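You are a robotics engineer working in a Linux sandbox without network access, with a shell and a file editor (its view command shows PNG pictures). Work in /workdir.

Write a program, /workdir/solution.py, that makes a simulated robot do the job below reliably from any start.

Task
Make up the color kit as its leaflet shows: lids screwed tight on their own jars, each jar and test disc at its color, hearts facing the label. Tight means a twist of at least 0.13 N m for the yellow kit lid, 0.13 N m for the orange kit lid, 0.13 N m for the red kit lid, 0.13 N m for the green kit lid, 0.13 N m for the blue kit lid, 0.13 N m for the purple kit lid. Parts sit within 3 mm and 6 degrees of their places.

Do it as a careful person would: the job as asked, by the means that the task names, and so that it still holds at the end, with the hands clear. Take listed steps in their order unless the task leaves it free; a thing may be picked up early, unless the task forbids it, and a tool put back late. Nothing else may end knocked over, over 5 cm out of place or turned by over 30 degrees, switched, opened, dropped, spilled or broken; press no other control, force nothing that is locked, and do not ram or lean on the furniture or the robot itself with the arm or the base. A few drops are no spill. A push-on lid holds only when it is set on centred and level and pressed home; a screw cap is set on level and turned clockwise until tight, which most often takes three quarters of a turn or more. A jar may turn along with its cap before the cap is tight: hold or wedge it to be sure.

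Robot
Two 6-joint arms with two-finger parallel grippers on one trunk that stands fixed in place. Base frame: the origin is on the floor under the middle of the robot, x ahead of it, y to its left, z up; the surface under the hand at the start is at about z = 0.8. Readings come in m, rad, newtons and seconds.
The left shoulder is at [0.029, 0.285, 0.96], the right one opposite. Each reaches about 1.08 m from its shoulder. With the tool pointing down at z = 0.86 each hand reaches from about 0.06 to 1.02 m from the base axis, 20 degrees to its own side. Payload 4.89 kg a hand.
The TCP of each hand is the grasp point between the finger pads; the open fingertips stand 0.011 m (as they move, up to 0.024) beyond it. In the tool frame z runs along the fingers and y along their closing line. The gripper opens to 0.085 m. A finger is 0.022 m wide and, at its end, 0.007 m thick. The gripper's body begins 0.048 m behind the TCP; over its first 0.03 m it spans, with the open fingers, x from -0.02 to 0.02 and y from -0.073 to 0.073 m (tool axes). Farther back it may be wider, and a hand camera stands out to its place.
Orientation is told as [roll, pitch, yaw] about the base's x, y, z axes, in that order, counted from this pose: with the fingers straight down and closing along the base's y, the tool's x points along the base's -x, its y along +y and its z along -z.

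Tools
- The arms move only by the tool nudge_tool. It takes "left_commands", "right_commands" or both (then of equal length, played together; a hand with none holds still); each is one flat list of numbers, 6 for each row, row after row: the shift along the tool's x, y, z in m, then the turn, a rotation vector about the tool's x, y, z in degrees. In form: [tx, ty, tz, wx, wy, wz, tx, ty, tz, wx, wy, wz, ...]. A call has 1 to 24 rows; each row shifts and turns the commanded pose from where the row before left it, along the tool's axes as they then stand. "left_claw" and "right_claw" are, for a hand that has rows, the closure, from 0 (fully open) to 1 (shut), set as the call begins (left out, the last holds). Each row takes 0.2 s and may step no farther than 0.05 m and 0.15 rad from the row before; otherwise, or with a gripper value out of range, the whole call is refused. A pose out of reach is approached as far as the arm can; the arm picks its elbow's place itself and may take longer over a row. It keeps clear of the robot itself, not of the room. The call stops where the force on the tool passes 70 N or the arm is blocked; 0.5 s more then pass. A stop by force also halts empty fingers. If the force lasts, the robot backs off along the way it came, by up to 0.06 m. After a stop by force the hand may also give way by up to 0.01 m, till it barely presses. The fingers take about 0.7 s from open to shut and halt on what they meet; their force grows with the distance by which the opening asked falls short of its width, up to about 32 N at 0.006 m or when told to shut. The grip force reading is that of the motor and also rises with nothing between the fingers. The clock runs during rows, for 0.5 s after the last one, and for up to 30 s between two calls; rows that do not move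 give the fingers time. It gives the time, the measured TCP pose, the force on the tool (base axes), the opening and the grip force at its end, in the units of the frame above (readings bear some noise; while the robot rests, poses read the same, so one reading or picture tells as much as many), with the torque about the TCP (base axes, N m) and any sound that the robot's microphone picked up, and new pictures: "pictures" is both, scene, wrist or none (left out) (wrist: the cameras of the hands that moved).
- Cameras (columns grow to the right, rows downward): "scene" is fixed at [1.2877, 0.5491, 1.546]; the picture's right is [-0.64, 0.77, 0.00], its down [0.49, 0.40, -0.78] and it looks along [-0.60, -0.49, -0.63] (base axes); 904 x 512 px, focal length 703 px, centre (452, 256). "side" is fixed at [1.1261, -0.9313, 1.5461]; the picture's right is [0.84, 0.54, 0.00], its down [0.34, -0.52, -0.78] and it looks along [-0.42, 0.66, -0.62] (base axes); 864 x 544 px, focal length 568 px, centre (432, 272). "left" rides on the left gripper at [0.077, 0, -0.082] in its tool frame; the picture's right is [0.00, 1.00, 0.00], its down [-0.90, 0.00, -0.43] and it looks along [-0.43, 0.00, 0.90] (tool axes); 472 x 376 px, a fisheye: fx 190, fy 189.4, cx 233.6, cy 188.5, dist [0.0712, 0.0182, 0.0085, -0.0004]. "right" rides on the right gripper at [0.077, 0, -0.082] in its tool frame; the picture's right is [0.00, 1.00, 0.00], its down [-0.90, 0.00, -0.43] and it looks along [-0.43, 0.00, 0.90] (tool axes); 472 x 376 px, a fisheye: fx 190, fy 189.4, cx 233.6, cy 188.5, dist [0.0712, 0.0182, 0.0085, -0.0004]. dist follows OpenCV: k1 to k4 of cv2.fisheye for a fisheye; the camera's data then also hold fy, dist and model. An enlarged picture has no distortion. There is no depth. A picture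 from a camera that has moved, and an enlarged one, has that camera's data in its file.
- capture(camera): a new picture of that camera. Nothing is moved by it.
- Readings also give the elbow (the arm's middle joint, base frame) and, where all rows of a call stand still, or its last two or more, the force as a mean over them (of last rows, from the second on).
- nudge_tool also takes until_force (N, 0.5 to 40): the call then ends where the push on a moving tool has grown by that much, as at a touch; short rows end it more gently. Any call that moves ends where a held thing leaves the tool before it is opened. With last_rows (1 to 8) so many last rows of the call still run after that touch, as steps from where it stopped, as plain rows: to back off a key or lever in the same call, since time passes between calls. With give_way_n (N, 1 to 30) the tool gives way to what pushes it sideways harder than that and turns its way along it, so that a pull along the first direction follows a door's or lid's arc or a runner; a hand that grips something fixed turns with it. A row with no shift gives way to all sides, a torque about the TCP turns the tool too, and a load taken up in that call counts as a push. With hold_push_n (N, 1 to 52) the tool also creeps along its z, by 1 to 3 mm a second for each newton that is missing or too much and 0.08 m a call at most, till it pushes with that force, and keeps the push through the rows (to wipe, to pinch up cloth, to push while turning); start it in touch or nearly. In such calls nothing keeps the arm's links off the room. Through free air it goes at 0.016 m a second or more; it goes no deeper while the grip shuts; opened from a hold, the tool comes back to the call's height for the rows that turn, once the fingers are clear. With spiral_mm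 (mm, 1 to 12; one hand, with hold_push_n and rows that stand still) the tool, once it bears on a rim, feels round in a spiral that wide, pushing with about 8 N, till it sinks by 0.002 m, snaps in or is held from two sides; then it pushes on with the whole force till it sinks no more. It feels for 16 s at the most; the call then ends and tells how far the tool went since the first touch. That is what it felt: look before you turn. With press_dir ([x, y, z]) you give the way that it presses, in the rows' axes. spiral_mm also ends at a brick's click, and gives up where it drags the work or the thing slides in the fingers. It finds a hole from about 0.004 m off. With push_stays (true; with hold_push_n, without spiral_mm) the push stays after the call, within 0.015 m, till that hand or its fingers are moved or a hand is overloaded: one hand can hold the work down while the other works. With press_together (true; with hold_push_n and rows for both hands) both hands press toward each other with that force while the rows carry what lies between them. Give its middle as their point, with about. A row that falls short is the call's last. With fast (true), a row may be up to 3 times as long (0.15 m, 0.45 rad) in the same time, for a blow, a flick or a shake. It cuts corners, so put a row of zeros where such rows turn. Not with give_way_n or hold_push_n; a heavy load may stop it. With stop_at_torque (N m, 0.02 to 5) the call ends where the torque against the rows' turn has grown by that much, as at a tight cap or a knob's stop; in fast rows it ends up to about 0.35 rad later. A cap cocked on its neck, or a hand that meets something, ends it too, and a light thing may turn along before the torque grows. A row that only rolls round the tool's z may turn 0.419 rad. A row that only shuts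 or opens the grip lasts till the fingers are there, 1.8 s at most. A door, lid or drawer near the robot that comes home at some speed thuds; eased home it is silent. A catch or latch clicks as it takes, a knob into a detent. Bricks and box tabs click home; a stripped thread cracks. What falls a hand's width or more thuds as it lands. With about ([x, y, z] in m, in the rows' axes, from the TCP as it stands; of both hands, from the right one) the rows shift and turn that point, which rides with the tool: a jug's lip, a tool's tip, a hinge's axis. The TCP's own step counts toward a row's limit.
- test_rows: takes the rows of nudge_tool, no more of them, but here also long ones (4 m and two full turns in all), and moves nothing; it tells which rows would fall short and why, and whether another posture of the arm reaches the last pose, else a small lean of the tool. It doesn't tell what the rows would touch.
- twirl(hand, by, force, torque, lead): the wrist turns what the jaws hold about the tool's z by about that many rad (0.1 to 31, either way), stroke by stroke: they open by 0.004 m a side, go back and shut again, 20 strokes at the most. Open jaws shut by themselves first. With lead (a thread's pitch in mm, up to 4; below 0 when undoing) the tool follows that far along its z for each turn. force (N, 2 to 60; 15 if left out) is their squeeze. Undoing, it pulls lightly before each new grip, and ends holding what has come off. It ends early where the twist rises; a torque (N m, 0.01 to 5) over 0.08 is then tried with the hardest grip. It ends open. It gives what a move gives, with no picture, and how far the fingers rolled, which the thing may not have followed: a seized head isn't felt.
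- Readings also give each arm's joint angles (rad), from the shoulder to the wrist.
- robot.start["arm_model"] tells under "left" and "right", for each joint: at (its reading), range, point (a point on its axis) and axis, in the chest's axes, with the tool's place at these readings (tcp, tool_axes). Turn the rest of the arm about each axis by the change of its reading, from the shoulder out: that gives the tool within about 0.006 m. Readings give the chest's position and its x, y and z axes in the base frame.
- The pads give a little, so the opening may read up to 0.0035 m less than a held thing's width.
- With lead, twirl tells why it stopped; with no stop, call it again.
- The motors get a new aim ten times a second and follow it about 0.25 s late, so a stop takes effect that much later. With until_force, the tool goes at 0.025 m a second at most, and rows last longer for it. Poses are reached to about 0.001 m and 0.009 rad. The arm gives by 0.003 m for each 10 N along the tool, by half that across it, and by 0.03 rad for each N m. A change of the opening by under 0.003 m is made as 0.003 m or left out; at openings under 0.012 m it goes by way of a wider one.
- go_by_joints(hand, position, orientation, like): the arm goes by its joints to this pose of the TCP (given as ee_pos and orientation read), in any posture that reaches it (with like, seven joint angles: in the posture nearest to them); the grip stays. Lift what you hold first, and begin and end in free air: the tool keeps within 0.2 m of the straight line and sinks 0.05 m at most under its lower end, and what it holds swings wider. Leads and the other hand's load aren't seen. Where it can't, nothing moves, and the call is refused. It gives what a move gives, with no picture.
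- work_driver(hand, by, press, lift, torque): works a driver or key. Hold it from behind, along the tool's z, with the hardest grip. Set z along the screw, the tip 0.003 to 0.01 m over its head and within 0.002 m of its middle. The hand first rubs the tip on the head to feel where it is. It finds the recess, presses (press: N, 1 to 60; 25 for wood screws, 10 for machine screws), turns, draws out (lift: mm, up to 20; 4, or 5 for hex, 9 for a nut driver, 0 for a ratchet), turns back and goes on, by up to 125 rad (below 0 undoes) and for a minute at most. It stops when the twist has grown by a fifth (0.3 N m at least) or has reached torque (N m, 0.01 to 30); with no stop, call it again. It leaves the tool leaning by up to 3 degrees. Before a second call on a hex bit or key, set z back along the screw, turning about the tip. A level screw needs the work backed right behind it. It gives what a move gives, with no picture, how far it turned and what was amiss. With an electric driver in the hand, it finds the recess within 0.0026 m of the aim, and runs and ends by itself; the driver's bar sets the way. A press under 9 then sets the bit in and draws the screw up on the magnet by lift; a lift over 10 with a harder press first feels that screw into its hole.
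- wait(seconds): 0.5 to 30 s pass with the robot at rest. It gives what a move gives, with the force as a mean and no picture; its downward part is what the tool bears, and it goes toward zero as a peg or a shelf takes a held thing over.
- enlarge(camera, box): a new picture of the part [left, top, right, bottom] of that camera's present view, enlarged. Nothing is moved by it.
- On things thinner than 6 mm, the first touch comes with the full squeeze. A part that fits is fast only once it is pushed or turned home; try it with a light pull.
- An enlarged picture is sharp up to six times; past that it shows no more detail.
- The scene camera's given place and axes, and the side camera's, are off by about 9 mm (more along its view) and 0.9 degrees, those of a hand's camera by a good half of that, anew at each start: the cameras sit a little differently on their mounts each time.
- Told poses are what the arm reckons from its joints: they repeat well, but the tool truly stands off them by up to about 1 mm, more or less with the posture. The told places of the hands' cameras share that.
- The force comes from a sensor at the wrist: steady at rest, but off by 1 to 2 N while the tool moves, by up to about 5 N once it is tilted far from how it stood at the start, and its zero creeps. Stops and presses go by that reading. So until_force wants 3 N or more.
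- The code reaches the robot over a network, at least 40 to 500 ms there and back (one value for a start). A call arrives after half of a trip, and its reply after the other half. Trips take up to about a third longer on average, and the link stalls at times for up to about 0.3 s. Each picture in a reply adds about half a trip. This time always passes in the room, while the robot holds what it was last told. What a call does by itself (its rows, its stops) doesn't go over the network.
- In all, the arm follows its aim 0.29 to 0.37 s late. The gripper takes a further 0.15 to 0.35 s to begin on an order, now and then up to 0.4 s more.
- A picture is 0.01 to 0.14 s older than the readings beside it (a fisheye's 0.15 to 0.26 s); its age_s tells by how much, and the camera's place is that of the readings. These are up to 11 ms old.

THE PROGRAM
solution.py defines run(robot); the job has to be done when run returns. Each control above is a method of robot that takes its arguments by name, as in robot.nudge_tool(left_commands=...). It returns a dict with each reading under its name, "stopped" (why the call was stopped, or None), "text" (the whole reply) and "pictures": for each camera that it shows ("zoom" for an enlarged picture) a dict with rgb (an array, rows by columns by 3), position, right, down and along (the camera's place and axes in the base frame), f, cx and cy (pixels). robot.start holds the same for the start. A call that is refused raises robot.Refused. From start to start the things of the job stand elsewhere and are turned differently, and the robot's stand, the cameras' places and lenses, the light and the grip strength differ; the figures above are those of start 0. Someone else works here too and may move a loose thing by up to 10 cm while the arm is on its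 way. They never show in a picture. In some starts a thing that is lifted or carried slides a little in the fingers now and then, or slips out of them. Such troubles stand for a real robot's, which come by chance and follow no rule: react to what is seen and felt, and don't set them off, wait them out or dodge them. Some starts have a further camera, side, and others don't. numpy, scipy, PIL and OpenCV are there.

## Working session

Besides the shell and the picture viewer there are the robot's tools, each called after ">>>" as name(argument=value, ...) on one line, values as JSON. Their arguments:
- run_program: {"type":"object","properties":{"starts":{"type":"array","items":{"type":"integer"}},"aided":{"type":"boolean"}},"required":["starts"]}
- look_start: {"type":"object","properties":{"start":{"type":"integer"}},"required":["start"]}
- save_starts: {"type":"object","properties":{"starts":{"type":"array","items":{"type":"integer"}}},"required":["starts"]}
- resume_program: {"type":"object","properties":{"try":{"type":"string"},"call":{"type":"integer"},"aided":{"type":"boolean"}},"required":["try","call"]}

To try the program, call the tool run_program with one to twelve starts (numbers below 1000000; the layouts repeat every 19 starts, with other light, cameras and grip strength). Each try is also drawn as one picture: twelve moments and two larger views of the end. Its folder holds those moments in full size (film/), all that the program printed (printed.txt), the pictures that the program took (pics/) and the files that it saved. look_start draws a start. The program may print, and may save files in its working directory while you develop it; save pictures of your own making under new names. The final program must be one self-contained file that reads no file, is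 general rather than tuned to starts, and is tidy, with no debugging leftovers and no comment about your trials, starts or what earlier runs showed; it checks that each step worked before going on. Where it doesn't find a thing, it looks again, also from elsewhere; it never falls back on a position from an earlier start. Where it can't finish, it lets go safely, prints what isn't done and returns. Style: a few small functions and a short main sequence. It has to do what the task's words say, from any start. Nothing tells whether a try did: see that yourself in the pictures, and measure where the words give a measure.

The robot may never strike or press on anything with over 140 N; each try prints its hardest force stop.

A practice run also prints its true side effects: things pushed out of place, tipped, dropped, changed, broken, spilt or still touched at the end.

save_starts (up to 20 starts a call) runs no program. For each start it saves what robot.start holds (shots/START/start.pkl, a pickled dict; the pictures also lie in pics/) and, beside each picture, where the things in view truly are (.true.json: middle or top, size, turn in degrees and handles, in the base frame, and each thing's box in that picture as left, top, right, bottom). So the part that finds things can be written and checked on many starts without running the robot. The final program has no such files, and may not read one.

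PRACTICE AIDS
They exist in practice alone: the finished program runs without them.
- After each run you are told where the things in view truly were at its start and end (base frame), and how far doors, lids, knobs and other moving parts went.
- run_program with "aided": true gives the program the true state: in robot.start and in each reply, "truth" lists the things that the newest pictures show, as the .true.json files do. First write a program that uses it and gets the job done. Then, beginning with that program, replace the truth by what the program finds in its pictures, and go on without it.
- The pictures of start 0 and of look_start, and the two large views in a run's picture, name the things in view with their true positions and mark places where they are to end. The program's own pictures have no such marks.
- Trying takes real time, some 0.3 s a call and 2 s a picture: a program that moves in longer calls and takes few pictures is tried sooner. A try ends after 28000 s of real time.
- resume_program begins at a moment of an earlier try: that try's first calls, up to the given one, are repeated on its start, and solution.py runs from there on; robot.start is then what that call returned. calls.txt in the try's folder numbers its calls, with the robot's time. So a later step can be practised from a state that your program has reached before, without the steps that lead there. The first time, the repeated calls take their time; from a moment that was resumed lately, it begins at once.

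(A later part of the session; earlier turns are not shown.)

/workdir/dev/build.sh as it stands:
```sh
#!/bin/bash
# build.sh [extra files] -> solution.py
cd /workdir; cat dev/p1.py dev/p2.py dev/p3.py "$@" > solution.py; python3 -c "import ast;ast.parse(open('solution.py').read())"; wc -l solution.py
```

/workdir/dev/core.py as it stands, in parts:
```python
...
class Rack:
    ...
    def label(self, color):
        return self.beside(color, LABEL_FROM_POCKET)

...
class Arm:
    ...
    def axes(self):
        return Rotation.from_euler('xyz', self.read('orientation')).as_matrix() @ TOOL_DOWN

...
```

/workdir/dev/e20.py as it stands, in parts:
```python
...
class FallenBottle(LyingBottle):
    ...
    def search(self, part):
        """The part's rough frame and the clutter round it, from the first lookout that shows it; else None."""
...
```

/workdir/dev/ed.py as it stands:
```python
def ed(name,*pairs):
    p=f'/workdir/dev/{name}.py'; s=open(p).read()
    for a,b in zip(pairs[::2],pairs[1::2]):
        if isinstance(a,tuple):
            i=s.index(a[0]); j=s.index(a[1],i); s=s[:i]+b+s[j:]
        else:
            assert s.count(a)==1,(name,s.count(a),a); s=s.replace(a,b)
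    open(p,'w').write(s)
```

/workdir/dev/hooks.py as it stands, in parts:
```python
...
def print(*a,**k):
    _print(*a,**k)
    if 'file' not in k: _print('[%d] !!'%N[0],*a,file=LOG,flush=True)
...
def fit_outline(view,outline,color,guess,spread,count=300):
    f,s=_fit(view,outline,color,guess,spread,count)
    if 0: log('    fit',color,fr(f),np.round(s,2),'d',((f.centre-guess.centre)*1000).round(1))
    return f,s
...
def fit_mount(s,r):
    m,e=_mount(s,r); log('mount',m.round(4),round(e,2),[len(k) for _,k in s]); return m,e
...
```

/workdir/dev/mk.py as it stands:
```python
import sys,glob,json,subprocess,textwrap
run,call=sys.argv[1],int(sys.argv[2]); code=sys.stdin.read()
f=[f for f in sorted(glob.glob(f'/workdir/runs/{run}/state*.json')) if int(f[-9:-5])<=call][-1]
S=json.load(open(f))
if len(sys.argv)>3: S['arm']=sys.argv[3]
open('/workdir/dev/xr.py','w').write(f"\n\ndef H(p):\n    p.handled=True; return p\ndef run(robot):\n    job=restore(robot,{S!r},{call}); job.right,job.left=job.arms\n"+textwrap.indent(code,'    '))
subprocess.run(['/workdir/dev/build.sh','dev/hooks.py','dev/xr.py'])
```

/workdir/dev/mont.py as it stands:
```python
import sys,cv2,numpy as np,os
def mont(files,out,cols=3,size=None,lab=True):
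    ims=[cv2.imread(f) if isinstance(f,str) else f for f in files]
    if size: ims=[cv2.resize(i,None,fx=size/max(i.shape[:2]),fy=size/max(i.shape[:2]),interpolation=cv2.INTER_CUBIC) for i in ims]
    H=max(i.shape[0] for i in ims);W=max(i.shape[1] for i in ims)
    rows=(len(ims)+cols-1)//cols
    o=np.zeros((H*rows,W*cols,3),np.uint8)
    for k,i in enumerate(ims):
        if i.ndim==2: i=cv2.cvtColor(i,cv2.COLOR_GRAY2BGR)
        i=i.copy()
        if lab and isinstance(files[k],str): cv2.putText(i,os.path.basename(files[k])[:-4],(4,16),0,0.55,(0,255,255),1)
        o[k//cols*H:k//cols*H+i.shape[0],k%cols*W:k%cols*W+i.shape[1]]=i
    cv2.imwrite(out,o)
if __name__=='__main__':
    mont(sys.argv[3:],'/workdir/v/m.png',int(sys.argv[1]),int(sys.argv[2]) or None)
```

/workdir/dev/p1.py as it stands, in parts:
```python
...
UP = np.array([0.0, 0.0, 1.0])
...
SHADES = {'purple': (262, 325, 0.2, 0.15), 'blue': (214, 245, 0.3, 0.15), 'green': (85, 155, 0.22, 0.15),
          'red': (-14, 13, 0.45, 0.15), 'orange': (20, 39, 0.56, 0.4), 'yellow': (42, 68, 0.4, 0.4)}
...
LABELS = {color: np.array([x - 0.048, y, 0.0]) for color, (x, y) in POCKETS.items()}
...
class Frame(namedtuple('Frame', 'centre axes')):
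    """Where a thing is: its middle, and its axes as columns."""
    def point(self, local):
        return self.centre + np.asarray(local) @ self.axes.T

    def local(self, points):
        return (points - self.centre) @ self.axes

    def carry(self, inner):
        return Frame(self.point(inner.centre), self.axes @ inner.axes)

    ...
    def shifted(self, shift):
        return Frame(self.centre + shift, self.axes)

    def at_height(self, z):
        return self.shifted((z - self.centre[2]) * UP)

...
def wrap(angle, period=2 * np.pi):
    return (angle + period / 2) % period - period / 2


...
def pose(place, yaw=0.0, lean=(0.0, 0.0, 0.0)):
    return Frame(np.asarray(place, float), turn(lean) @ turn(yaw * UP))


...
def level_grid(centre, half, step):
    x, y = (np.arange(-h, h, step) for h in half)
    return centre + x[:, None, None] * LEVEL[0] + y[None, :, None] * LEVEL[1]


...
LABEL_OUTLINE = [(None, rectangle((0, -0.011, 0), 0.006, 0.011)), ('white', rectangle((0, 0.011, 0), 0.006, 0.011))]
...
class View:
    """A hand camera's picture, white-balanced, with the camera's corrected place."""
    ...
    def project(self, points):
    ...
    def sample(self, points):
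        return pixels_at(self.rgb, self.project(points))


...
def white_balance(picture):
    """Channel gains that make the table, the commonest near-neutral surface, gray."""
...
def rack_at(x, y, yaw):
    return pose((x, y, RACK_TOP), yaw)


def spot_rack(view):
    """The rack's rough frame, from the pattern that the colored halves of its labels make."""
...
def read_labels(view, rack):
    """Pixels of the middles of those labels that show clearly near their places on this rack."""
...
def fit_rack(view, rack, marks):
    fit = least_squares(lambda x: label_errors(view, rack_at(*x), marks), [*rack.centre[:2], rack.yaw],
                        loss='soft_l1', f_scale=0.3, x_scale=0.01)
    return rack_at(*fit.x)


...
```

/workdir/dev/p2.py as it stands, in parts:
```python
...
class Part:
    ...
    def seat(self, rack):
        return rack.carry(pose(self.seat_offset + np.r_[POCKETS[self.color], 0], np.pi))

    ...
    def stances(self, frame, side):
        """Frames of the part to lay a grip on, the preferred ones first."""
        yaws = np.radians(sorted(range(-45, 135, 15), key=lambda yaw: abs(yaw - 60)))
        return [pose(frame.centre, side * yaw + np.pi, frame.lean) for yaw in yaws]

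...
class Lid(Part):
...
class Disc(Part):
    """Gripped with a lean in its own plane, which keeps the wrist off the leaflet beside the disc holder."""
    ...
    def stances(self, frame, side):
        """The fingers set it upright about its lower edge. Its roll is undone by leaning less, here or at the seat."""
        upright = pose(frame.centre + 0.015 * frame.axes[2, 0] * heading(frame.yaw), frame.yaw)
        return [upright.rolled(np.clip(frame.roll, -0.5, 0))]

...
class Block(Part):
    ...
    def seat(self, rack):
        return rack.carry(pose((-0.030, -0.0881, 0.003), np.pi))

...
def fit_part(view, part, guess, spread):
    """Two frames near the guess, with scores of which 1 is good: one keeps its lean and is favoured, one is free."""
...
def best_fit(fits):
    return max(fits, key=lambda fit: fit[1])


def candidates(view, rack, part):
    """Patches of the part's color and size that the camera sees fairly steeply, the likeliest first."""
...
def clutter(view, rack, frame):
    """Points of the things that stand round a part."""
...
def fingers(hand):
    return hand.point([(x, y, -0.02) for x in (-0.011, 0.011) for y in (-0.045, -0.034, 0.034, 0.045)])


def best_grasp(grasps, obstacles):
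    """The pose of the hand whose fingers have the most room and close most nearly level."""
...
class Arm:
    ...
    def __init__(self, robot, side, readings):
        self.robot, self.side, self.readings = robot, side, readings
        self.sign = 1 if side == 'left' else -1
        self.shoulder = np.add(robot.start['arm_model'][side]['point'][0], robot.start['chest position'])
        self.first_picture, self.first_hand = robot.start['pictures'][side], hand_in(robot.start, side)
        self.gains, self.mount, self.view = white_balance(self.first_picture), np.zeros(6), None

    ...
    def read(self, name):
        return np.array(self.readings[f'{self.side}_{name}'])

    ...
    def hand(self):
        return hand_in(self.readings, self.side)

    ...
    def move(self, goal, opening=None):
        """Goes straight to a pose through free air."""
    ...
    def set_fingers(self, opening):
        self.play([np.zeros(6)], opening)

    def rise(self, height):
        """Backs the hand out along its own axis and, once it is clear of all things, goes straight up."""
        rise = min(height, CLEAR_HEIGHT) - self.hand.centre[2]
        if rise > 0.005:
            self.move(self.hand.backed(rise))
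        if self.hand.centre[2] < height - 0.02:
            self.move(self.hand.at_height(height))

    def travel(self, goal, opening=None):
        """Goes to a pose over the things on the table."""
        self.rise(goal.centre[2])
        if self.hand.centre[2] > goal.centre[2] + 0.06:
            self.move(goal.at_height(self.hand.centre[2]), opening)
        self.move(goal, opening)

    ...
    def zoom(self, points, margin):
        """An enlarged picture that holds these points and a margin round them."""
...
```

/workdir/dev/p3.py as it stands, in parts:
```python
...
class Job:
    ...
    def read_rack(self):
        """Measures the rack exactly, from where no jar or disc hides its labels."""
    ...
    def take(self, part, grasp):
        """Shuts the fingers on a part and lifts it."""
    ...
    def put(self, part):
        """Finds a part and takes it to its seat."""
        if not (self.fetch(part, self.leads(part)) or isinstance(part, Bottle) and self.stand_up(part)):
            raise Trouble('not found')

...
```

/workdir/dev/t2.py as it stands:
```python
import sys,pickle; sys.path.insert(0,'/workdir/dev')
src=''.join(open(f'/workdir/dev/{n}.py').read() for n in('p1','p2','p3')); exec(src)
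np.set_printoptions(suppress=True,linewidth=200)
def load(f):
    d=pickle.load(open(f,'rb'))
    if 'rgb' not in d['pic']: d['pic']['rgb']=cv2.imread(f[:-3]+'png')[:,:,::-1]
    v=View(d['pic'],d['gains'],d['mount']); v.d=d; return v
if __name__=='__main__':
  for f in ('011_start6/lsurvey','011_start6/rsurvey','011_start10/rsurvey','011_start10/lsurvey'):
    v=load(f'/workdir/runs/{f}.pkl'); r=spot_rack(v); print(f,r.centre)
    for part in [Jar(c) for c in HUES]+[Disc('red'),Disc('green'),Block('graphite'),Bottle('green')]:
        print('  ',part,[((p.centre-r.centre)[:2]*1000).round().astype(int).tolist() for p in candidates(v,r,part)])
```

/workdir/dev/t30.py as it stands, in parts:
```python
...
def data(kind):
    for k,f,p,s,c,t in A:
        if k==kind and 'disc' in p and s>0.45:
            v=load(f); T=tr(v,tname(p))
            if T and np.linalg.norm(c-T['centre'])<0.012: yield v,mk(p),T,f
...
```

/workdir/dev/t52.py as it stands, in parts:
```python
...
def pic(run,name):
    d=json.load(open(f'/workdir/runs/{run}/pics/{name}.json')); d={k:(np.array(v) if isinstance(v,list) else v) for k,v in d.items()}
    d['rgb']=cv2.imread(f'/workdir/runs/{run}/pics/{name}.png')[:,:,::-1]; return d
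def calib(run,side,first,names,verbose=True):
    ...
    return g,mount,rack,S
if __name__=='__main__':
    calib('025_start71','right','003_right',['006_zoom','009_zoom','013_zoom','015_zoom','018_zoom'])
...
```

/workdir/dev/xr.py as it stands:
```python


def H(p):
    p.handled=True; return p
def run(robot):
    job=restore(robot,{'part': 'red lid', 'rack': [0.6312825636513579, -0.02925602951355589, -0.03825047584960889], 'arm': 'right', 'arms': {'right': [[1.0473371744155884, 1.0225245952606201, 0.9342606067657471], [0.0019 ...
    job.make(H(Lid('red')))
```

```bash
cd /workdir/dev; nproc; cat > t53.py <<'E'
from t52 import *
import glob,os,multiprocessing as mp
def one(a):
    run,side,first,names=a
    g=white_balance(pic(run,'000_'+side)); rack=spot_rack(View(pic(run,first),g,np.zeros(6))); out=''
    if rack is None: return run+' '+side+' no rack'
    for sz in (0.001,0.004):
        S=[]; sc=[]
        for n in names:
            v=View(pic(run,n),g,np.zeros(6)); rack=spot_rack(v) or rack; m={}
            for c,p in LABELS.items():
                f,s=fit_outline(v, LABEL_OUTLINE, SHADES[c], Frame(rack.point(p), rack.axes), [0.002, 0.002, sz, 0, 0, 0.01], 120); sc.append(min(s)); m[c]=v.project(f.centre)
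            S.append((v,m))
        mount,mis=fit_mount(S,rack)
        out+=' | min %.2f p20 %.2f med %.2f mis %.2f %s'%(min(sc),np.percentile(sc,20),np.median(sc),mis,(mount*1000).round(1).tolist())
    return run[-7:]+' '+side[0]+out
J=[]
for d in sorted(glob.glob('/workdir/runs/025_*')):
    run=os.path.basename(d); L=sorted([os.path.basename(f)[:-4] for f in glob.glob(d+'/pics/*.png') if not os.path.basename(f).startswith('000')],key=lambda s:int(s.split('_')[0]))
    for side in('right','left'):
        I=[i for i in range(len(L)-5) if L[i].endswith(side) and all(x.endswith('zoom') for x in L[i+1:i+6])]
        if I: J.append((run,side,L[I[0]],L[I[0]+1:I[0]+6]))
with mp.Pool(4) as P:
    for r in P.map(one,J): print(r)
E
OMP_NUM_THREADS=1 python3 t53.py
```

```text
2
start38 r | min 0.49 p20 0.61 med 0.64 mis 0.08 [2.6, -1.2, 4.3, -7.7, -1.7, 3.1] | min 0.51 p20 0.62 med 0.65 mis 0.09 [2.7, -1.3, 4.3, -8.0, -2.0, 3.2]
start38 l | min 0.43 p20 0.51 med 0.59 mis 0.10 [6.0, -1.1, 5.4, -7.7, -3.3, -6.1] | min 0.43 p20 0.55 med 0.61 mis 0.11 [6.0, -1.2, 5.4, -7.9, -3.5, -5.7]
start40 r | min 0.46 p20 0.58 med 0.64 mis 0.09 [-1.3, -2.0, -0.1, 4.6, -6.8, 3.6] | min 0.46 p20 0.57 med 0.63 mis 0.09 [-1.3, -2.0, -0.1, 4.6, -6.7, 3.7]
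start40 l | min 0.44 p20 0.60 med 0.64 mis 0.08 [2.3, -3.3, 2.0, -0.4, 10.9, 4.7] | min 0.44 p20 0.60 med 0.65 mis 0.08 [2.3, -3.4, 2.0, -0.5, 10.8, 4.8]
start43 r | min 0.43 p20 0.52 med 0.58 mis 0.08 [3.7, 1.5, 2.3, 4.0, 7.3, -3.5] | min 0.42 p20 0.50 med 0.55 mis 0.08 [3.7, 1.5, 2.4, 4.2, 7.3, -3.5]
start43 l | min 0.48 p20 0.60 med 0.66 mis 0.09 [-2.3, 5.3, 3.6, -1.5, -6.6, 8.7] | min 0.46 p20 0.59 med 0.65 mis 0.09 [-2.3, 5.3, 3.6, -1.6, -6.6, 8.7]
start46 r | min 0.50 p20 0.61 med 0.64 mis 0.14 [-0.1, 0.4, -1.5, 5.1, -7.5, -10.3] | min 0.50 p20 0.61 med 0.65 mis 0.14 [-0.1, 0.4, -1.6, 5.1, -7.5, -10.4]
start46 l | min 0.41 p20 0.55 med 0.61 mis 0.12 [0.9, -3.6, 3.8, -7.1, 1.9, 5.7] | min 0.49 p20 0.58 med 0.63 mis 0.13 [0.9, -3.5, 3.8, -6.7, 1.7, 5.7]
start49 r | min 0.46 p20 0.59 med 0.63 mis 0.13 [2.0, -0.8, 4.2, 0.2, -0.8, -5.4] | min 0.46 p20 0.59 med 0.67 mis 0.13 [2.1, -0.9, 4.2, -0.2, -1.1, -5.5]
start49 l | min 0.37 p20 0.53 med 0.60 mis 0.12 [-2.9, -1.8, 0.9, 0.3, 1.9, -0.9] | min 0.35 p20 0.53 med 0.60 mis 0.13 [-2.9, -1.8, 0.9, 0.4, 1.7, -0.9]
start55 r | min 0.47 p20 0.56 med 0.62 mis 0.11 [2.8, -0.5, -2.9, -6.6, 6.9, -9.1] | min 0.47 p20 0.58 med 0.63 mis 0.11 [2.8, -0.6, -2.9, -6.6, 6.9, -9.1]
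start55 l | min 0.41 p20 0.55 med 0.62 mis 0.07 [-4.9, -0.6, -0.5, -0.8, -5.3, -4.7] | min 0.41 p20 0.54 med 0.61 mis 0.08 [-4.9, -0.6, -0.5, -0.7, -5.3, -4.8]
start58 r | min 0.41 p20 0.57 med 0.62 mis 0.14 [0.8, 2.8, -1.8, 0.7, -13.2, -5.8] | min 0.45 p20 0.58 med 0.63 mis 0.14 [0.8, 2.8, -1.8, 0.7, -13.3, -5.8]
start58 l | min 0.29 p20 0.39 med 0.44 mis 0.10 [0.5, 0.1, -9.5, -5.0, 4.1, 1.4] | min 0.49 p20 0.59 med 0.65 mis 0.11 [0.4, 0.2, -9.5, -4.9, 4.7, 1.7]
start61 r | min 0.39 p20 0.50 med 0.57 mis 0.07 [-1.1, 3.6, -2.2, 4.0, -1.1, -2.3] | min 0.39 p20 0.51 med 0.58 mis 0.07 [-1.1, 3.6, -2.2, 4.0, -1.1, -2.3]
start61 l | min 0.31 p20 0.53 med 0.59 mis 0.07 [-2.1, 1.6, 5.6, 11.5, -2.9, 3.4] | min 0.39 p20 0.54 med 0.61 mis 0.06 [-2.1, 1.5, 5.6, 11.4, -3.0, 3.4]
start71 r | min 0.23 p20 0.27 med 0.29 mis 0.18 [3.9, 2.4, -13.8, 1.1, -3.9, -3.1] | min 0.47 p20 0.51 med 0.57 mis 0.14 [3.8, 2.5, -13.6, 1.9, -3.8, -2.6]
start73 r | min 0.33 p20 0.45 med 0.52 mis 0.11 [5.0, 2.3, 8.0, 10.5, 2.6, -7.0] | min 0.40 p20 0.52 med 0.61 mis 0.09 [5.0, 2.3, 8.0, 10.5, 2.6, -7.0]
start73 l | min 0.28 p20 0.40 med 0.51 mis 0.09 [0.0, -1.7, 7.2, -0.4, 1.8, -2.5] | min 0.44 p20 0.52 med 0.60 mis 0.10 [0.1, -1.7, 7.3, -0.5, 1.4, -2.1]
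start83 r | min 0.40 p20 0.44 med 0.49 mis 0.12 [3.1, 3.5, -6.7, 10.0, -1.3, 2.3] | min 0.48 p20 0.58 med 0.63 mis 0.12 [3.1, 3.5, -6.7, 9.8, -1.3, 2.4]
start83 l | min 0.44 p20 0.54 med 0.61 mis 0.08 [8.5, -3.7, -2.9, -3.5, 3.1, -1.0] | min 0.44 p20 0.55 med 0.61 mis 0.08 [8.5, -3.7, -2.9, -3.5, 3.1, -1.0]
start86 r | min 0.40 p20 0.50 med 0.57 mis 0.07 [-4.5, 0.5, 7.0, 1.4, -4.7, 5.3] | min 0.48 p20 0.58 med 0.65 mis 0.07 [-4.4, 0.4, 7.0, 1.4, -5.0, 5.3]
start86 l | min 0.42 p20 0.56 med 0.59 mis 0.08 [3.1, 6.1, -2.3, -1.2, -2.1, 0.6] | min 0.45 p20 0.58 med 0.63 mis 0.09 [3.1, 6.1, -2.3, -1.0, -2.2, 0.6]
```

```bash
cd /workdir; P=runs/025_start49/pics; python3 dev/mont.py 4 400 $P/762_zoom.png $P/764_zoom.png $P/770_zoom.png $P/772_zoom.png $P/780_zoom.png $P/782_zoom.png $P/954_zoom.png $P/956_zoom.png
```

```text
(no output)
```

View /workdir/v/m.png

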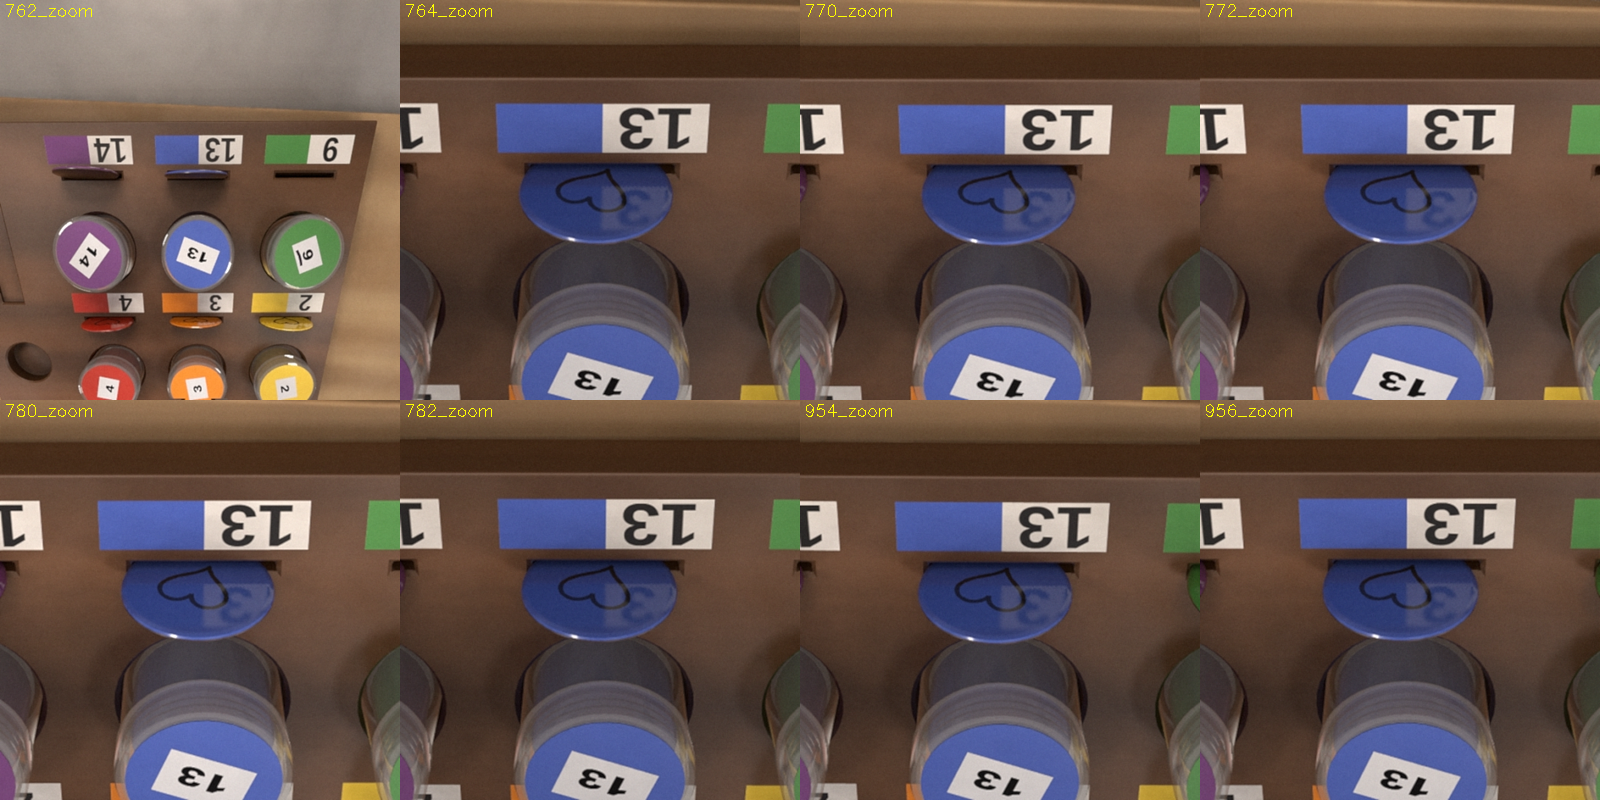

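```bash
cd /workdir/dev; python3 - <<'E'
from ed import ed
ed('p1','[0.002, 0.002, 0.001, 0, 0, 0.01], 120)','[0.002, 0.002, 0.005, 0, 0, 0.01], 120)')
import re,glob
for d in sorted(glob.glob('/workdir/runs/022_*')):
    L=open(d+'/log.txt').read().split('\n'); R={}; part=None; pre={}
    for i,l in enumerate(L):
        m=re.search(r'\] == (\w+) (\w+)',l)
        if m: part=m.groups()
        if 'grasp' in l and part[1]=='disc':
            for k in range(i,0,-1):
                m=re.search(r'roll ([-\d.]+)',L[k])
                if m: pre[part[0]]=float(m.group(1)); break
        m=re.search(r'seated (\w+) disc True \[(.*)\]',l)
        if m:
            R.setdefault(m.group(1),[]).append('%+.0f@%+.1f'%(float(re.search(r'roll ([-\d.]+)',L[i-1]).group(1)),float(m.group(2).split()[1])))
    print(d[-2:],' | '.join('%s(%+.0f) %s'%(c[0],pre.get(c,99),' '.join(v[:2])) for c,v in R.items()))
E
f=$(ls /workdir/shots/*/pics/*right*.true.json | head -1); python3 -c "
import json;d=json.load(open('$f'))
L=d if isinstance(d,list) else [x for v in d.values() if isinstance(v,list) for x in v]
print([x for x in L if 'disc' in str(x)][:2], [x.get('name') for x in L if isinstance(x,dict)])"
```

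```text
39 p(+0) -0@-1.9 -0@-0.8 | b(+0) -6@+1.3 -14@+0.9 | g(-0) +10@-1.7 -0@-0.9 | r(-2) +6@-1.4 -0@-1.8 | o(+4) +2@+0.5 +12@-1.1 | y(-4) +4@-0.5 +8@-1.3
44 p(+0) +6@-1.8 -0@-1.9 | b(-0) +0@-1.4 +0@-2.0 | g(+0) -0@-1.9 -0@+0.4 | r(+2) -4@+1.0 -4@+0.8 | o(+4) +10@-1.5 +10@-1.5 | y(+6) +12@-1.4 +10@-1.7
47 p(+0) +0@-1.0 -0@-0.3 | b(-0) +6@-1.3 +8@-1.4 | g(+0) -0@-0.8 +8@-1.0 | r(-4) -4@+1.1 -6@+1.5 | o(+2) +0@-1.4 -16@+1.8 | y(+0) -4@+1.0 -6@+1.4
51 p(+0) -8@+1.0 -10@+1.3 | b(+0) -0@-1.4 +0@-1.5 | g(+0) -6@+1.2 -0@+1.3 | r(+6) -4@+1.1 -10@+0.9 | o(-6) +10@+0.8 +12@+0.4 | y(-2) +0@-1.2 +2@-1.0
52 p(+0) +10@-1.7 +8@-1.6 | b(-0) -0@+0.7 +16@-1.1 | g(+2) -8@+1.2 -8@+0.9 | r(-4) +2@-1.1 +2@-1.4 | o(-4) -0@+1.3 -6@+1.6 | y(-6) +12@-1.2 +12@-1.3
54 p(+0) +2@-0.2 -0@-1.1 | b(-2) +4@-1.1 +4@-1.2 | g(+0) -0@-1.5 -12@+1.5 | r(-6) -0@-1.3 -0@-1.2 | o(-6) +14@-1.1 +16@-1.1 | y(-6) +8@-1.4 +10@-1.7
56 p(+0) +0@-0.1 -0@+0.8 | b(-0) +8@-1.3 +8@-1.6 | g(+8) -0@+1.6 +0@+1.2 | r(+4) +2@-1.5 -0@-1.5 | o(+4) +10@-1.7 +10@-1.6 | y(-6) -0@-1.1 +2@-1.2
60 p(+0) +0@-1.1 +4@-1.6 | b(+0) +0@-0.5 +4@-1.0 | g(+0) +4@-1.4 -0@-0.5 | r(-0) +12@-1.5 +12@-1.5 | o(-0) +2@-1.0 +2@-1.1 | y(+0) +2@-1.0 -6@+1.7
64 p(+0) -0@-1.9 -0@-2.2 | b(-0) +12@-1.2 +10@-1.8 | g(-0) +6@-1.4 +6@-1.8 | r(+0) -6@+1.1 -6@+1.2 | o(+2) -2@+1.3 -2@+1.2 | y(-2) -6@+0.6 -8@+0.2
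67 p(+0) -4@+0.9 +0@+2.0 | b(-0) +0@+0.2 +4@-0.8 | g(-0) +4@-1.7 +4@-1.3 | r(+2) -0@-0.9 +10@-1.0 | o(+0) -6@+1.4 -4@+1.7 | y(+4) +8@-1.4 +8@-1.4
69 p(+0) +0@-1.0 -10@+1.3 | b(+0) +6@-1.1 +8@-1.2 | g(+0) -0@-0.5 -0@-1.1 | r(-6) +0@+1.4 +0@+0.8 | o(-0) +6@-1.0 +6@-1.7 | y(+4) +2@+1.4 +10@-0.9
72 p(+0) +8@-1.0 +0@-1.7 | b(+2) +0@+1.2 +12@-1.1 | g(+4) -0@-1.1 -0@-1.4 | r(+8) -4@+1.3 -6@+0.8 | o(+4) +10@-1.2 +12@-1.5 | y(+10) +0@+1.5 +0@+1.1
[{'name': 'yellow test disc', 'centre': [0.638, -0.233, 0.826], 'size': [0.032, 0.002, 0.032], 'yaw': -90.0, 'tilt': 3, 'foot_top_z': [0.81, 0.842], 'box': [251, 130, 268, 135]}, {'name': 'orange test disc', 'centre': [0.698, -0.233, 0.826], 'size': [0.032, 0.002, 0.032], 'yaw': -90.0, 'tilt': 3, 'foot_top_z': [0.81, 0.842], 'box': [250, 162, 267, 168]}] ['color kit rack', 'yellow kit jar', 'yellow test disc', 'orange kit jar', 'orange test disc', 'red kit jar', 'red test disc', 'green kit jar', 'green test disc', 'blue kit jar', 'blue test disc', 'purple kit jar', 'purple test disc', 'green kit bottle', 'graphite block', 'yellow kit lid']
```

```bash
cd /workdir/dev; python3 - <<'E'
from ed import ed
ed('p2',('''        """It stands in its slot, along''','\n\nclass Block'),'''        """It stands in its slot, along which it is free to roll, with its heart toward the label."""
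        shift, turned = seat.local(frame.centre), wrap(frame.yaw - seat.yaw)
        return np.all(np.abs(shift[:2]) < (0.006, 0.0045)) and abs(turned) < 0.12
''')
E
cat > sheet.py <<'E'
import sys,glob,os,cv2,numpy as np
run,a,b=sys.argv[1],int(sys.argv[2]),int(sys.argv[3]); S=int(sys.argv[4]) if len(sys.argv)>4 else 130; C=1600//S
F=sorted([(int(os.path.basename(f).split('_')[0]),f) for f in glob.glob(f'/workdir/runs/{run}/pics/*.png')]); F=[x for x in F if a<=x[0]<=b]
M=np.zeros((S*((len(F)+C-1)//C),S*C,3),np.uint8)
for i,(n,f) in enumerate(F):
    im=cv2.imread(f); k=S/max(im.shape[:2]); im=cv2.resize(im,None,fx=k,fy=k,interpolation=cv2.INTER_AREA)[:S,:S]; cv2.putText(im,str(n),(2,12),0,0.45,(0,255,255),1)
    M[i//C*S:i//C*S+im.shape[0],i%C*S:i%C*S+im.shape[1]]=im
cv2.imwrite('/workdir/v/m.png',M)
E
python3 sheet.py 025_start40 270 520 133
```

```text
(no output)
```

View /workdir/v/m.png

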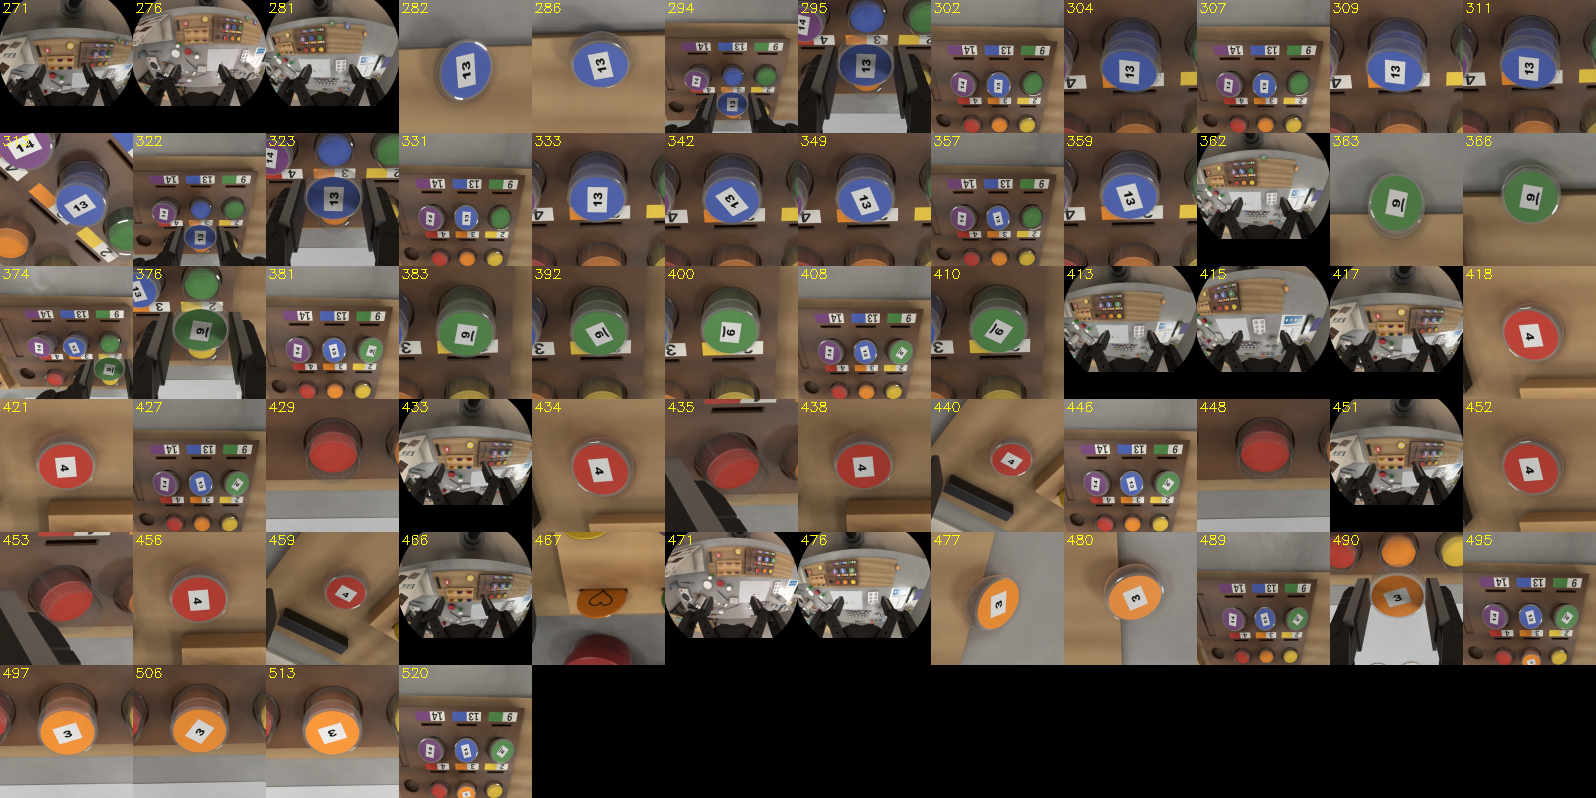

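```bash
cd /workdir/dev; cat > t54.py <<'E'
from t52 import *
import glob,os
def names(run): return sorted([os.path.basename(f)[:-4] for f in glob.glob(f'/workdir/runs/{run}/pics/*.png') if not os.path.basename(f).startswith('000')],key=lambda s:int(s.split('_')[0]))
def mounts(run):
    L=names(run); out={}
    for side in('right','left'):
        i=[i for i in range(len(L)-5) if L[i].endswith(side) and all(x.endswith('zoom') for x in L[i+1:i+6])][0]
        out[side]=calib(run,side,L[i],L[i+1:i+6],False)[:2]
    return out
if __name__=='__main__':
    run='025_start40'; M=mounts(run); L={int(n.split('_')[0]):n for n in names(run)}; print(L[417])
    side=L[417].split('_')[1]; V=lambda n:View(pic(run,L[n]),*M[side])
    v=V(408); rack=spot_rack(v) or rack_at(0.595,0.05,0); rack=fit_rack(v,rack,read_labels(v,rack)); print(rack.centre)
    look=V(417); part=Lid('red'); 
    for c in candidates(look,rack,part): print(c.centre)
    f,s=best_fit(fit_part(V(421),part,candidates(look,rack,part)[0].at_height(0.81),part.spread)); print(f.centre,s)
    obs=clutter(look,rack,f); snags=[]
    pts=level_grid(f.at_height(0.812).centre,(0.09,0.09),0.00025); im=np.ascontiguousarray((look.sample(pts)[:,:,::-1]*255).astype(np.uint8))
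    px=lambda p:(int((p[1]-f.centre[1]+0.09)/0.00025),int((p[0]-f.centre[0]+0.09)/0.00025))
    for o in obs: cv2.circle(im,px(o),2,(255,0,255),-1)
    for k in range(5):
        g=best_grasp([s.carry(part.grips[0]) for s in part.stances(f,-1)],obs+snags); snags+=list(fingers(g)); print(np.degrees(g.yaw).round())
        for s in(-1,1):
            P=[px(p) for p in g.point([(x,s*y,-0.02) for x,y in((-.011,.0265),(.011,.0265),(.011,.034),(-.011,.034))])]
            cv2.polylines(im,[np.array(P)],True,(0,255,255),1); cv2.putText(im,str(k+1),P[2],0,0.5,(255,255,255),1)
    cv2.imwrite('/workdir/v/m.png',im)
E
OMP_NUM_THREADS=1 python3 t54.py
```

```text
417_left
[0.59000494 0.05137315 0.821     ]
[ 0.55171598 -0.24110581  0.814     ]
[ 0.55016543 -0.2404737   0.81210799] 1.9327391
-105.0
-120.0
-60.0
-60.0
-60.0
```

View /workdir/v/m.png

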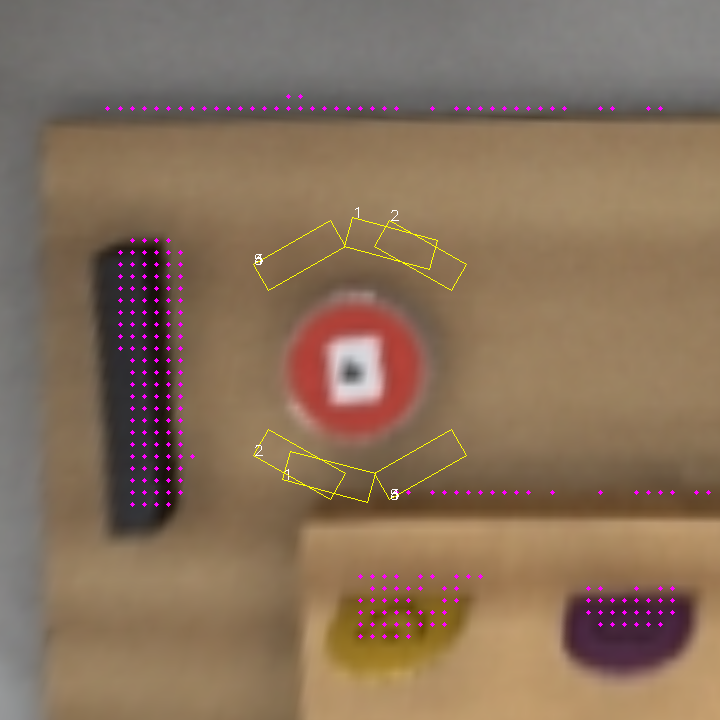

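```bash
cd /workdir/dev; python3 - <<'E'
from ed import ed
ed('p2',('def fingers(hand):','\n\n# ---------------------------------------------------------------- an arm'),'''def best_grasp(grasps, obstacles, misses):
    """The pose of the hand, unlike those that missed, whose fingers have the most room and close most nearly level."""
    def merit(hand):
        fingers = hand.point([(x, y, -0.02) for x in (-0.011, 0.011) for y in (-0.045, -0.034, 0.034, 0.045)])
        room = cdist(fingers[:, :2], np.reshape(obstacles, (-1, 3))[:, :2]).min(initial=0.04)
        alike = sum(abs(wrap(hand.yaw - miss.yaw, np.pi)) < 0.6 for miss in misses)
        return -alike, round(room - 0.1 * abs(hand.axes[2, 1]), 2)

    return max(grasps, key=merit)
''','self.askew, self.snags = None, []','self.askew, self.misses = None, []')
ed('p3','part.snags.extend(fingers(grasp))','part.misses.append(grasp)','obstacles + part.snags)','obstacles, part.misses)','(0.009 if part.askew else part.play)','(0.009 if part.askew or part.misses else part.play)')
E
python3 sheet.py 025_start43 36 80 133; cp ../v/m.png ../v/a.png; python3 sheet.py 025_start73 130 190 133;  cp ../v/m.png ../v/b.png; python3 sheet.py 025_start49 210 275 133; python3 -c "
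import cv2,numpy as np
cv2.imwrite('/workdir/v/m.png',np.vstack([cv2.imread('/workdir/v/%s.png'%n) for n in 'abm']))"
```

```text
(no output)
```

View /workdir/v/m.png

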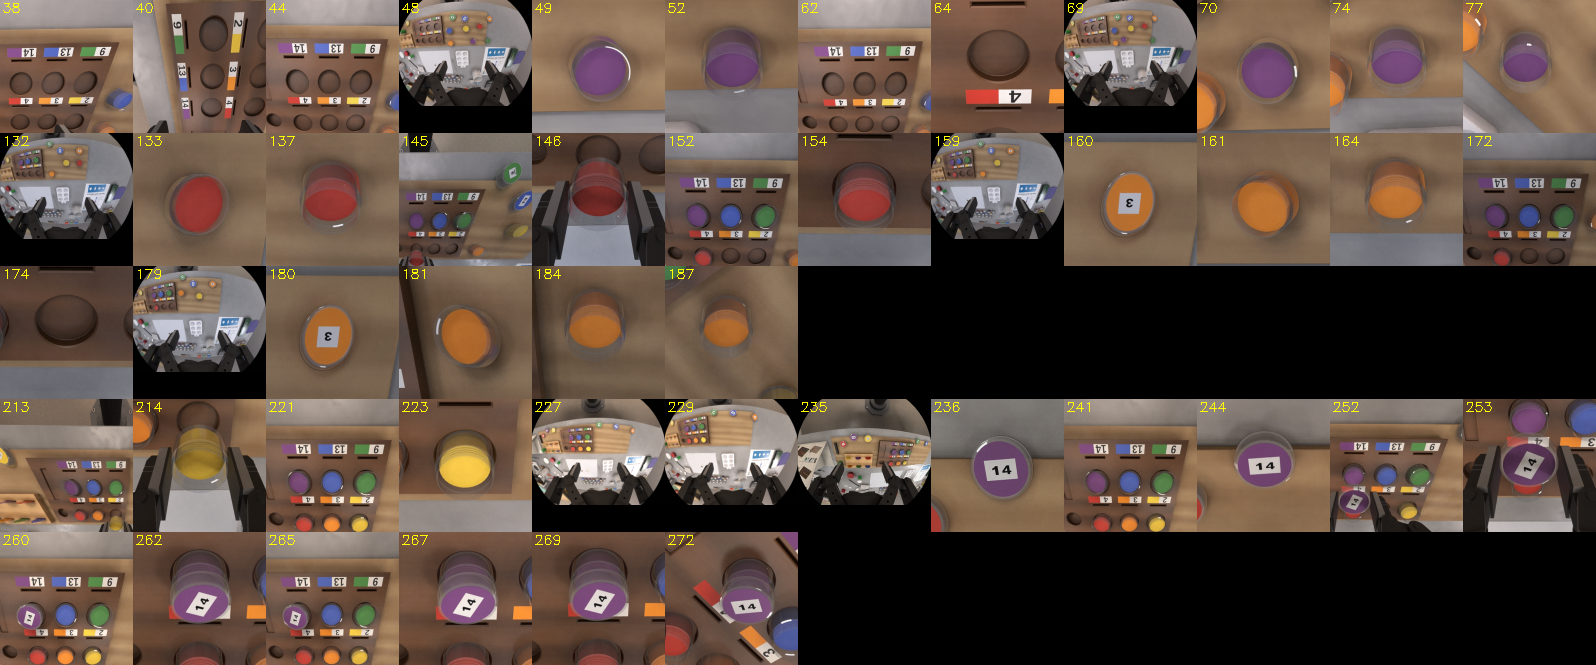

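```bash
cd /workdir; P=runs/025_start49/pics; Q=runs/025_start40/pics; python3 dev/mont.py 4 400 $P/244_zoom.png $P/253_zoom.png $P/262_zoom.png $P/272_zoom.png $Q/286_zoom.png $Q/295_zoom.png $Q/304_zoom.png $Q/323_zoom.png; cat > dev/t55.py <<'E'
from t54 import *
for run,side,ns,col,rk in(('025_start49','right',(241,244,253,262),'purple',None),('025_start40','left',(268,286,295,304),'blue',None)):
    M=mounts(run); L={int(n.split('_')[0]):n for n in names(run)}; V=lambda n:View(pic(run,L[n]),*M[side]); part=Lid(col)
    for n in ns[1:]:
        v=V(n); cam=np.array(v.data['position']); 
        ray=v.eye.axes@np.array([(v.rgb.shape[1]/2-v.data['cx'])/v.data['f'],(v.rgb.shape[0]/2-v.data['cy'])/v.data['f'],1])
        z={1:0.809,2:0.8924,3:0.8424}[ns.index(n)]; c=v.eye.centre+ray*(z-v.eye.centre[2])/ray[2]
        for f,s in fit_part(v,part,pose(c),part.spread): print(run,n,cam,(f.centre*1000).round(1),np.degrees(f.lean).round(1),round(s,2))
E
cd dev; OMP_NUM_THREADS=1 python3 t55.py
```

```text
025_start49 244 [ 0.4029 -0.296   0.9807] [ 527.1 -292.2  809.7] [-0.2 -0.5  0. ] 1.63
025_start49 244 [ 0.4029 -0.296   0.9807] [ 527.2 -292.3  809.6] [-0.2 -0.7  0. ] 1.42
025_start49 253 [ 0.5234 -0.0777  0.9937] [602.2 -72.7 890.1] [-0.5 -0.3  0. ] 1.27
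025_start49 253 [ 0.5234 -0.0777  0.9937] [602.2 -72.7 890.1] [-0.6 -0.4  0. ] 1.1
025_start49 262 [ 0.4787 -0.0768  1.01  ] [603.8 -71.9 841.1] [-1.7  1.7  0. ] 0.46
025_start49 262 [ 0.4787 -0.0768  1.01  ] [602.7 -71.8 842.9] [-4.3 10.2  0. ] 1.35
025_start40 286 [0.3675 0.3059 0.9798] [487.7 306.  811.7] [ 0.  -0.2  0. ] 1.79
025_start40 286 [0.3675 0.3059 0.9798] [487.7 306.  811.7] [ 0.  -0.2  0. ] 1.56
025_start40 295 [0.484  0.0772 0.9928] [561.9  79.6 891.6] [ 0.3 -0.8  0. ] 1.25
025_start40 295 [0.484  0.0772 0.9928] [561.9  79.6 891.5] [ 0.4 -0.9  0. ] 1.09
025_start40 304 [0.4389 0.08   1.0101] [561.6  78.9 843.2] [ 1.6  1.2 -0. ] 0.08
025_start40 304 [0.4389 0.08   1.0101] [560.1  79.1 845. ] [ 8.2  7.6 -0. ] 1.56
```

View /workdir/v/m.png

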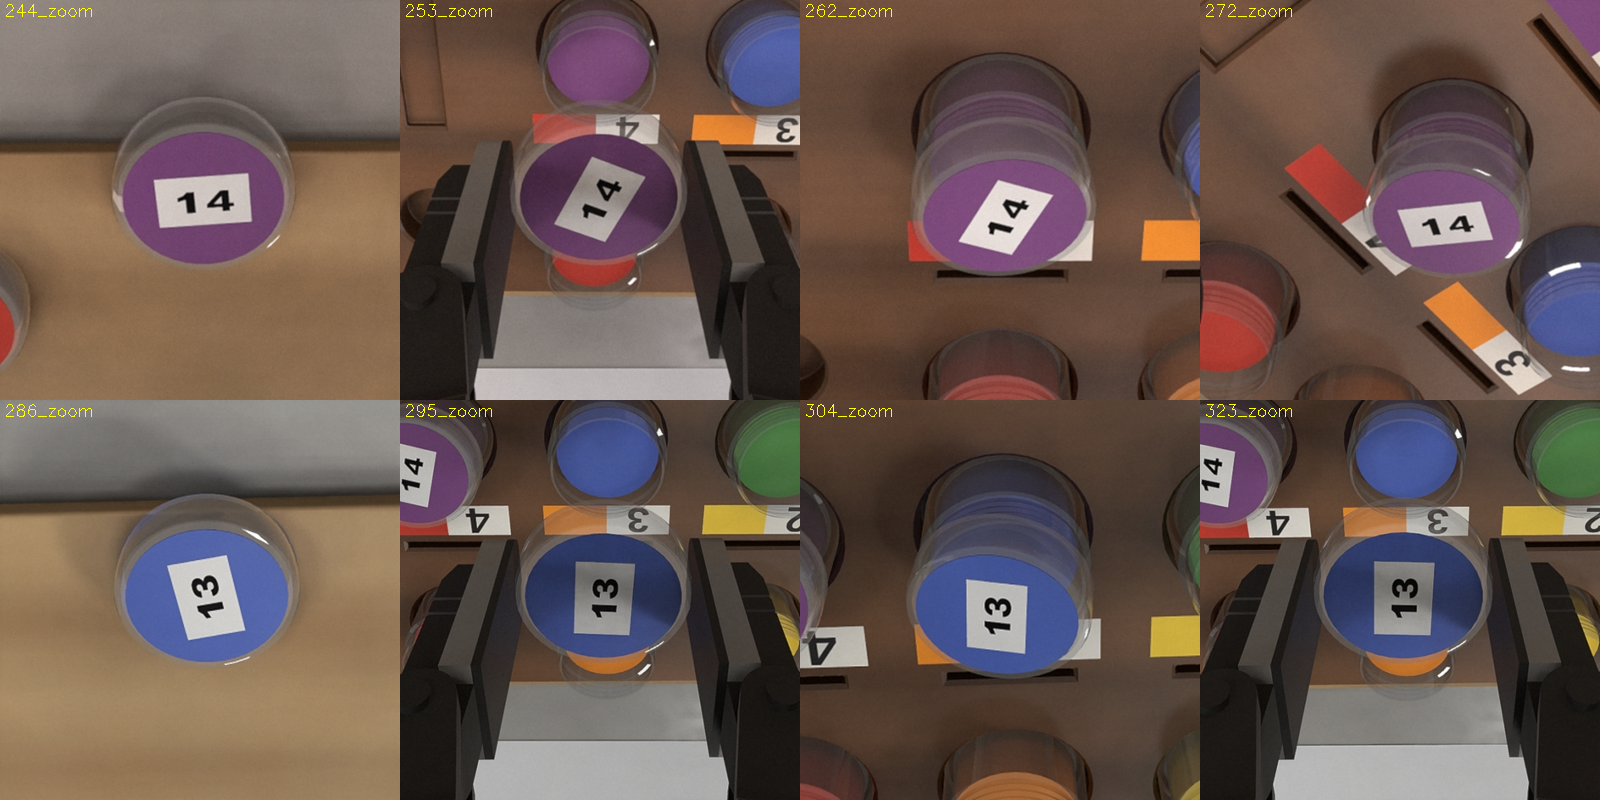

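```bash
cd /workdir/dev; cat > t56.py <<'E'
from t54 import *
run='025_start38'; L=names(run); C=[l.split() for l in open(f'/workdir/runs/{run}/calls.txt')]; P=[int(c[0]) for c in C if c[3] in('capture','enlarge')]
print(len(L),len(P))
for n,c in zip(L,P):
    if 470<c<560: print(c,n,json.load(open(f'/workdir/runs/{run}/pics/{n}.json'))['position'],end='; ')
M=mounts(run)
json.dump(dict(part='x',rack=[0.638,0.046,-0.03],arm='left',arms={s:[M[s][0].tolist(),M[s][1].tolist()] for s in M}),open(f'/workdir/runs/{run}/state0001.json','w'))
E
OMP_NUM_THREADS=1 python3 t56.py
```

```text
224 224
471 525_zoom [0.5663, 0.1307, 1.0098]; 479 534_zoom [0.5652, 0.1309, 1.0111]; 487 542_zoom [0.5661, 0.1319, 1.0101]; 494 549_zoom [0.5931, 0.0772, 1.0022]; 496 551_zoom [0.5687, 0.1295, 1.0108]; 499 554_left [0.5571, 0.1978, 1.162]; 501 557_left [0.6273, 0.2988, 1.132]; 503 559_left [0.4876, -0.1535, 1.0828]; 504 560_zoom [0.4876, -0.1534, 1.0827]; 505 561_zoom [0.4876, -0.1534, 1.0828]; 508 564_zoom [0.5216, -0.0246, 0.9654]; 515 571_zoom [0.6501, 0.0174, 1.0121]; 521 577_zoom [0.595, 0.0766, 1.0028]; 523 579_zoom [0.5296, 0.0224, 0.9952]; 527 583_left [0.4881, -0.152, 1.0826]; 528 584_zoom [0.4883, -0.1515, 1.0828]; 529 585_zoom [0.4883, -0.1515, 1.0828]; 530 586_zoom [0.4883, -0.1515, 1.0828]; 533 590_zoom [0.583, -0.1331, 0.965]; 540 597_zoom [0.6511, 0.0736, 1.0123]; 545 602_zoom [0.5957, 0.0757, 1.0023]; 547 604_zoom [0.5311, 0.0787, 0.995]; 551 608_left [0.4883, -0.1512, 1.0833]; 552 609_zoom [0.4883, -0.1511, 1.0833]; 555 612_zoom [0.5176, -0.1332, 0.9655]; 
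```

```bash
cd /workdir/dev; python3 mk.py 025_start38 496 left <<'E'
job.read_rack()
for color,f in (('red',0.5),('orange',0.75),('yellow',1.0),('purple',0.85),('blue',0.6),('green',0.95)):
    part=Disc(color)
    def transfer(part,grasp,held,f=f):
        job.take(part,grasp); arm=job.arm
        goal=part.seat(job.rack).carry(held).shifted(part.lift*UP); arm.rise(goal.centre[2])
        arm.move(Frame(arm.hand.centre+f*(goal.centre-arm.hand.centre),goal.axes)); arm.set_fingers(0.014); arm.rise(0.95)
    job.transfer=transfer
    job.put(part)
job.read_rack(); job.arm.travel(pose(job.rack.centre+(0.03,-0.04,0)).at_height(1.0),opening=0.085); job.arm.zoom(job.rack.centre+(0,-0.05,0),0.17)
for k,t in LAST.items():
    if 'disc' in k: print(t)
E
```

```text
1233 solution.py
```

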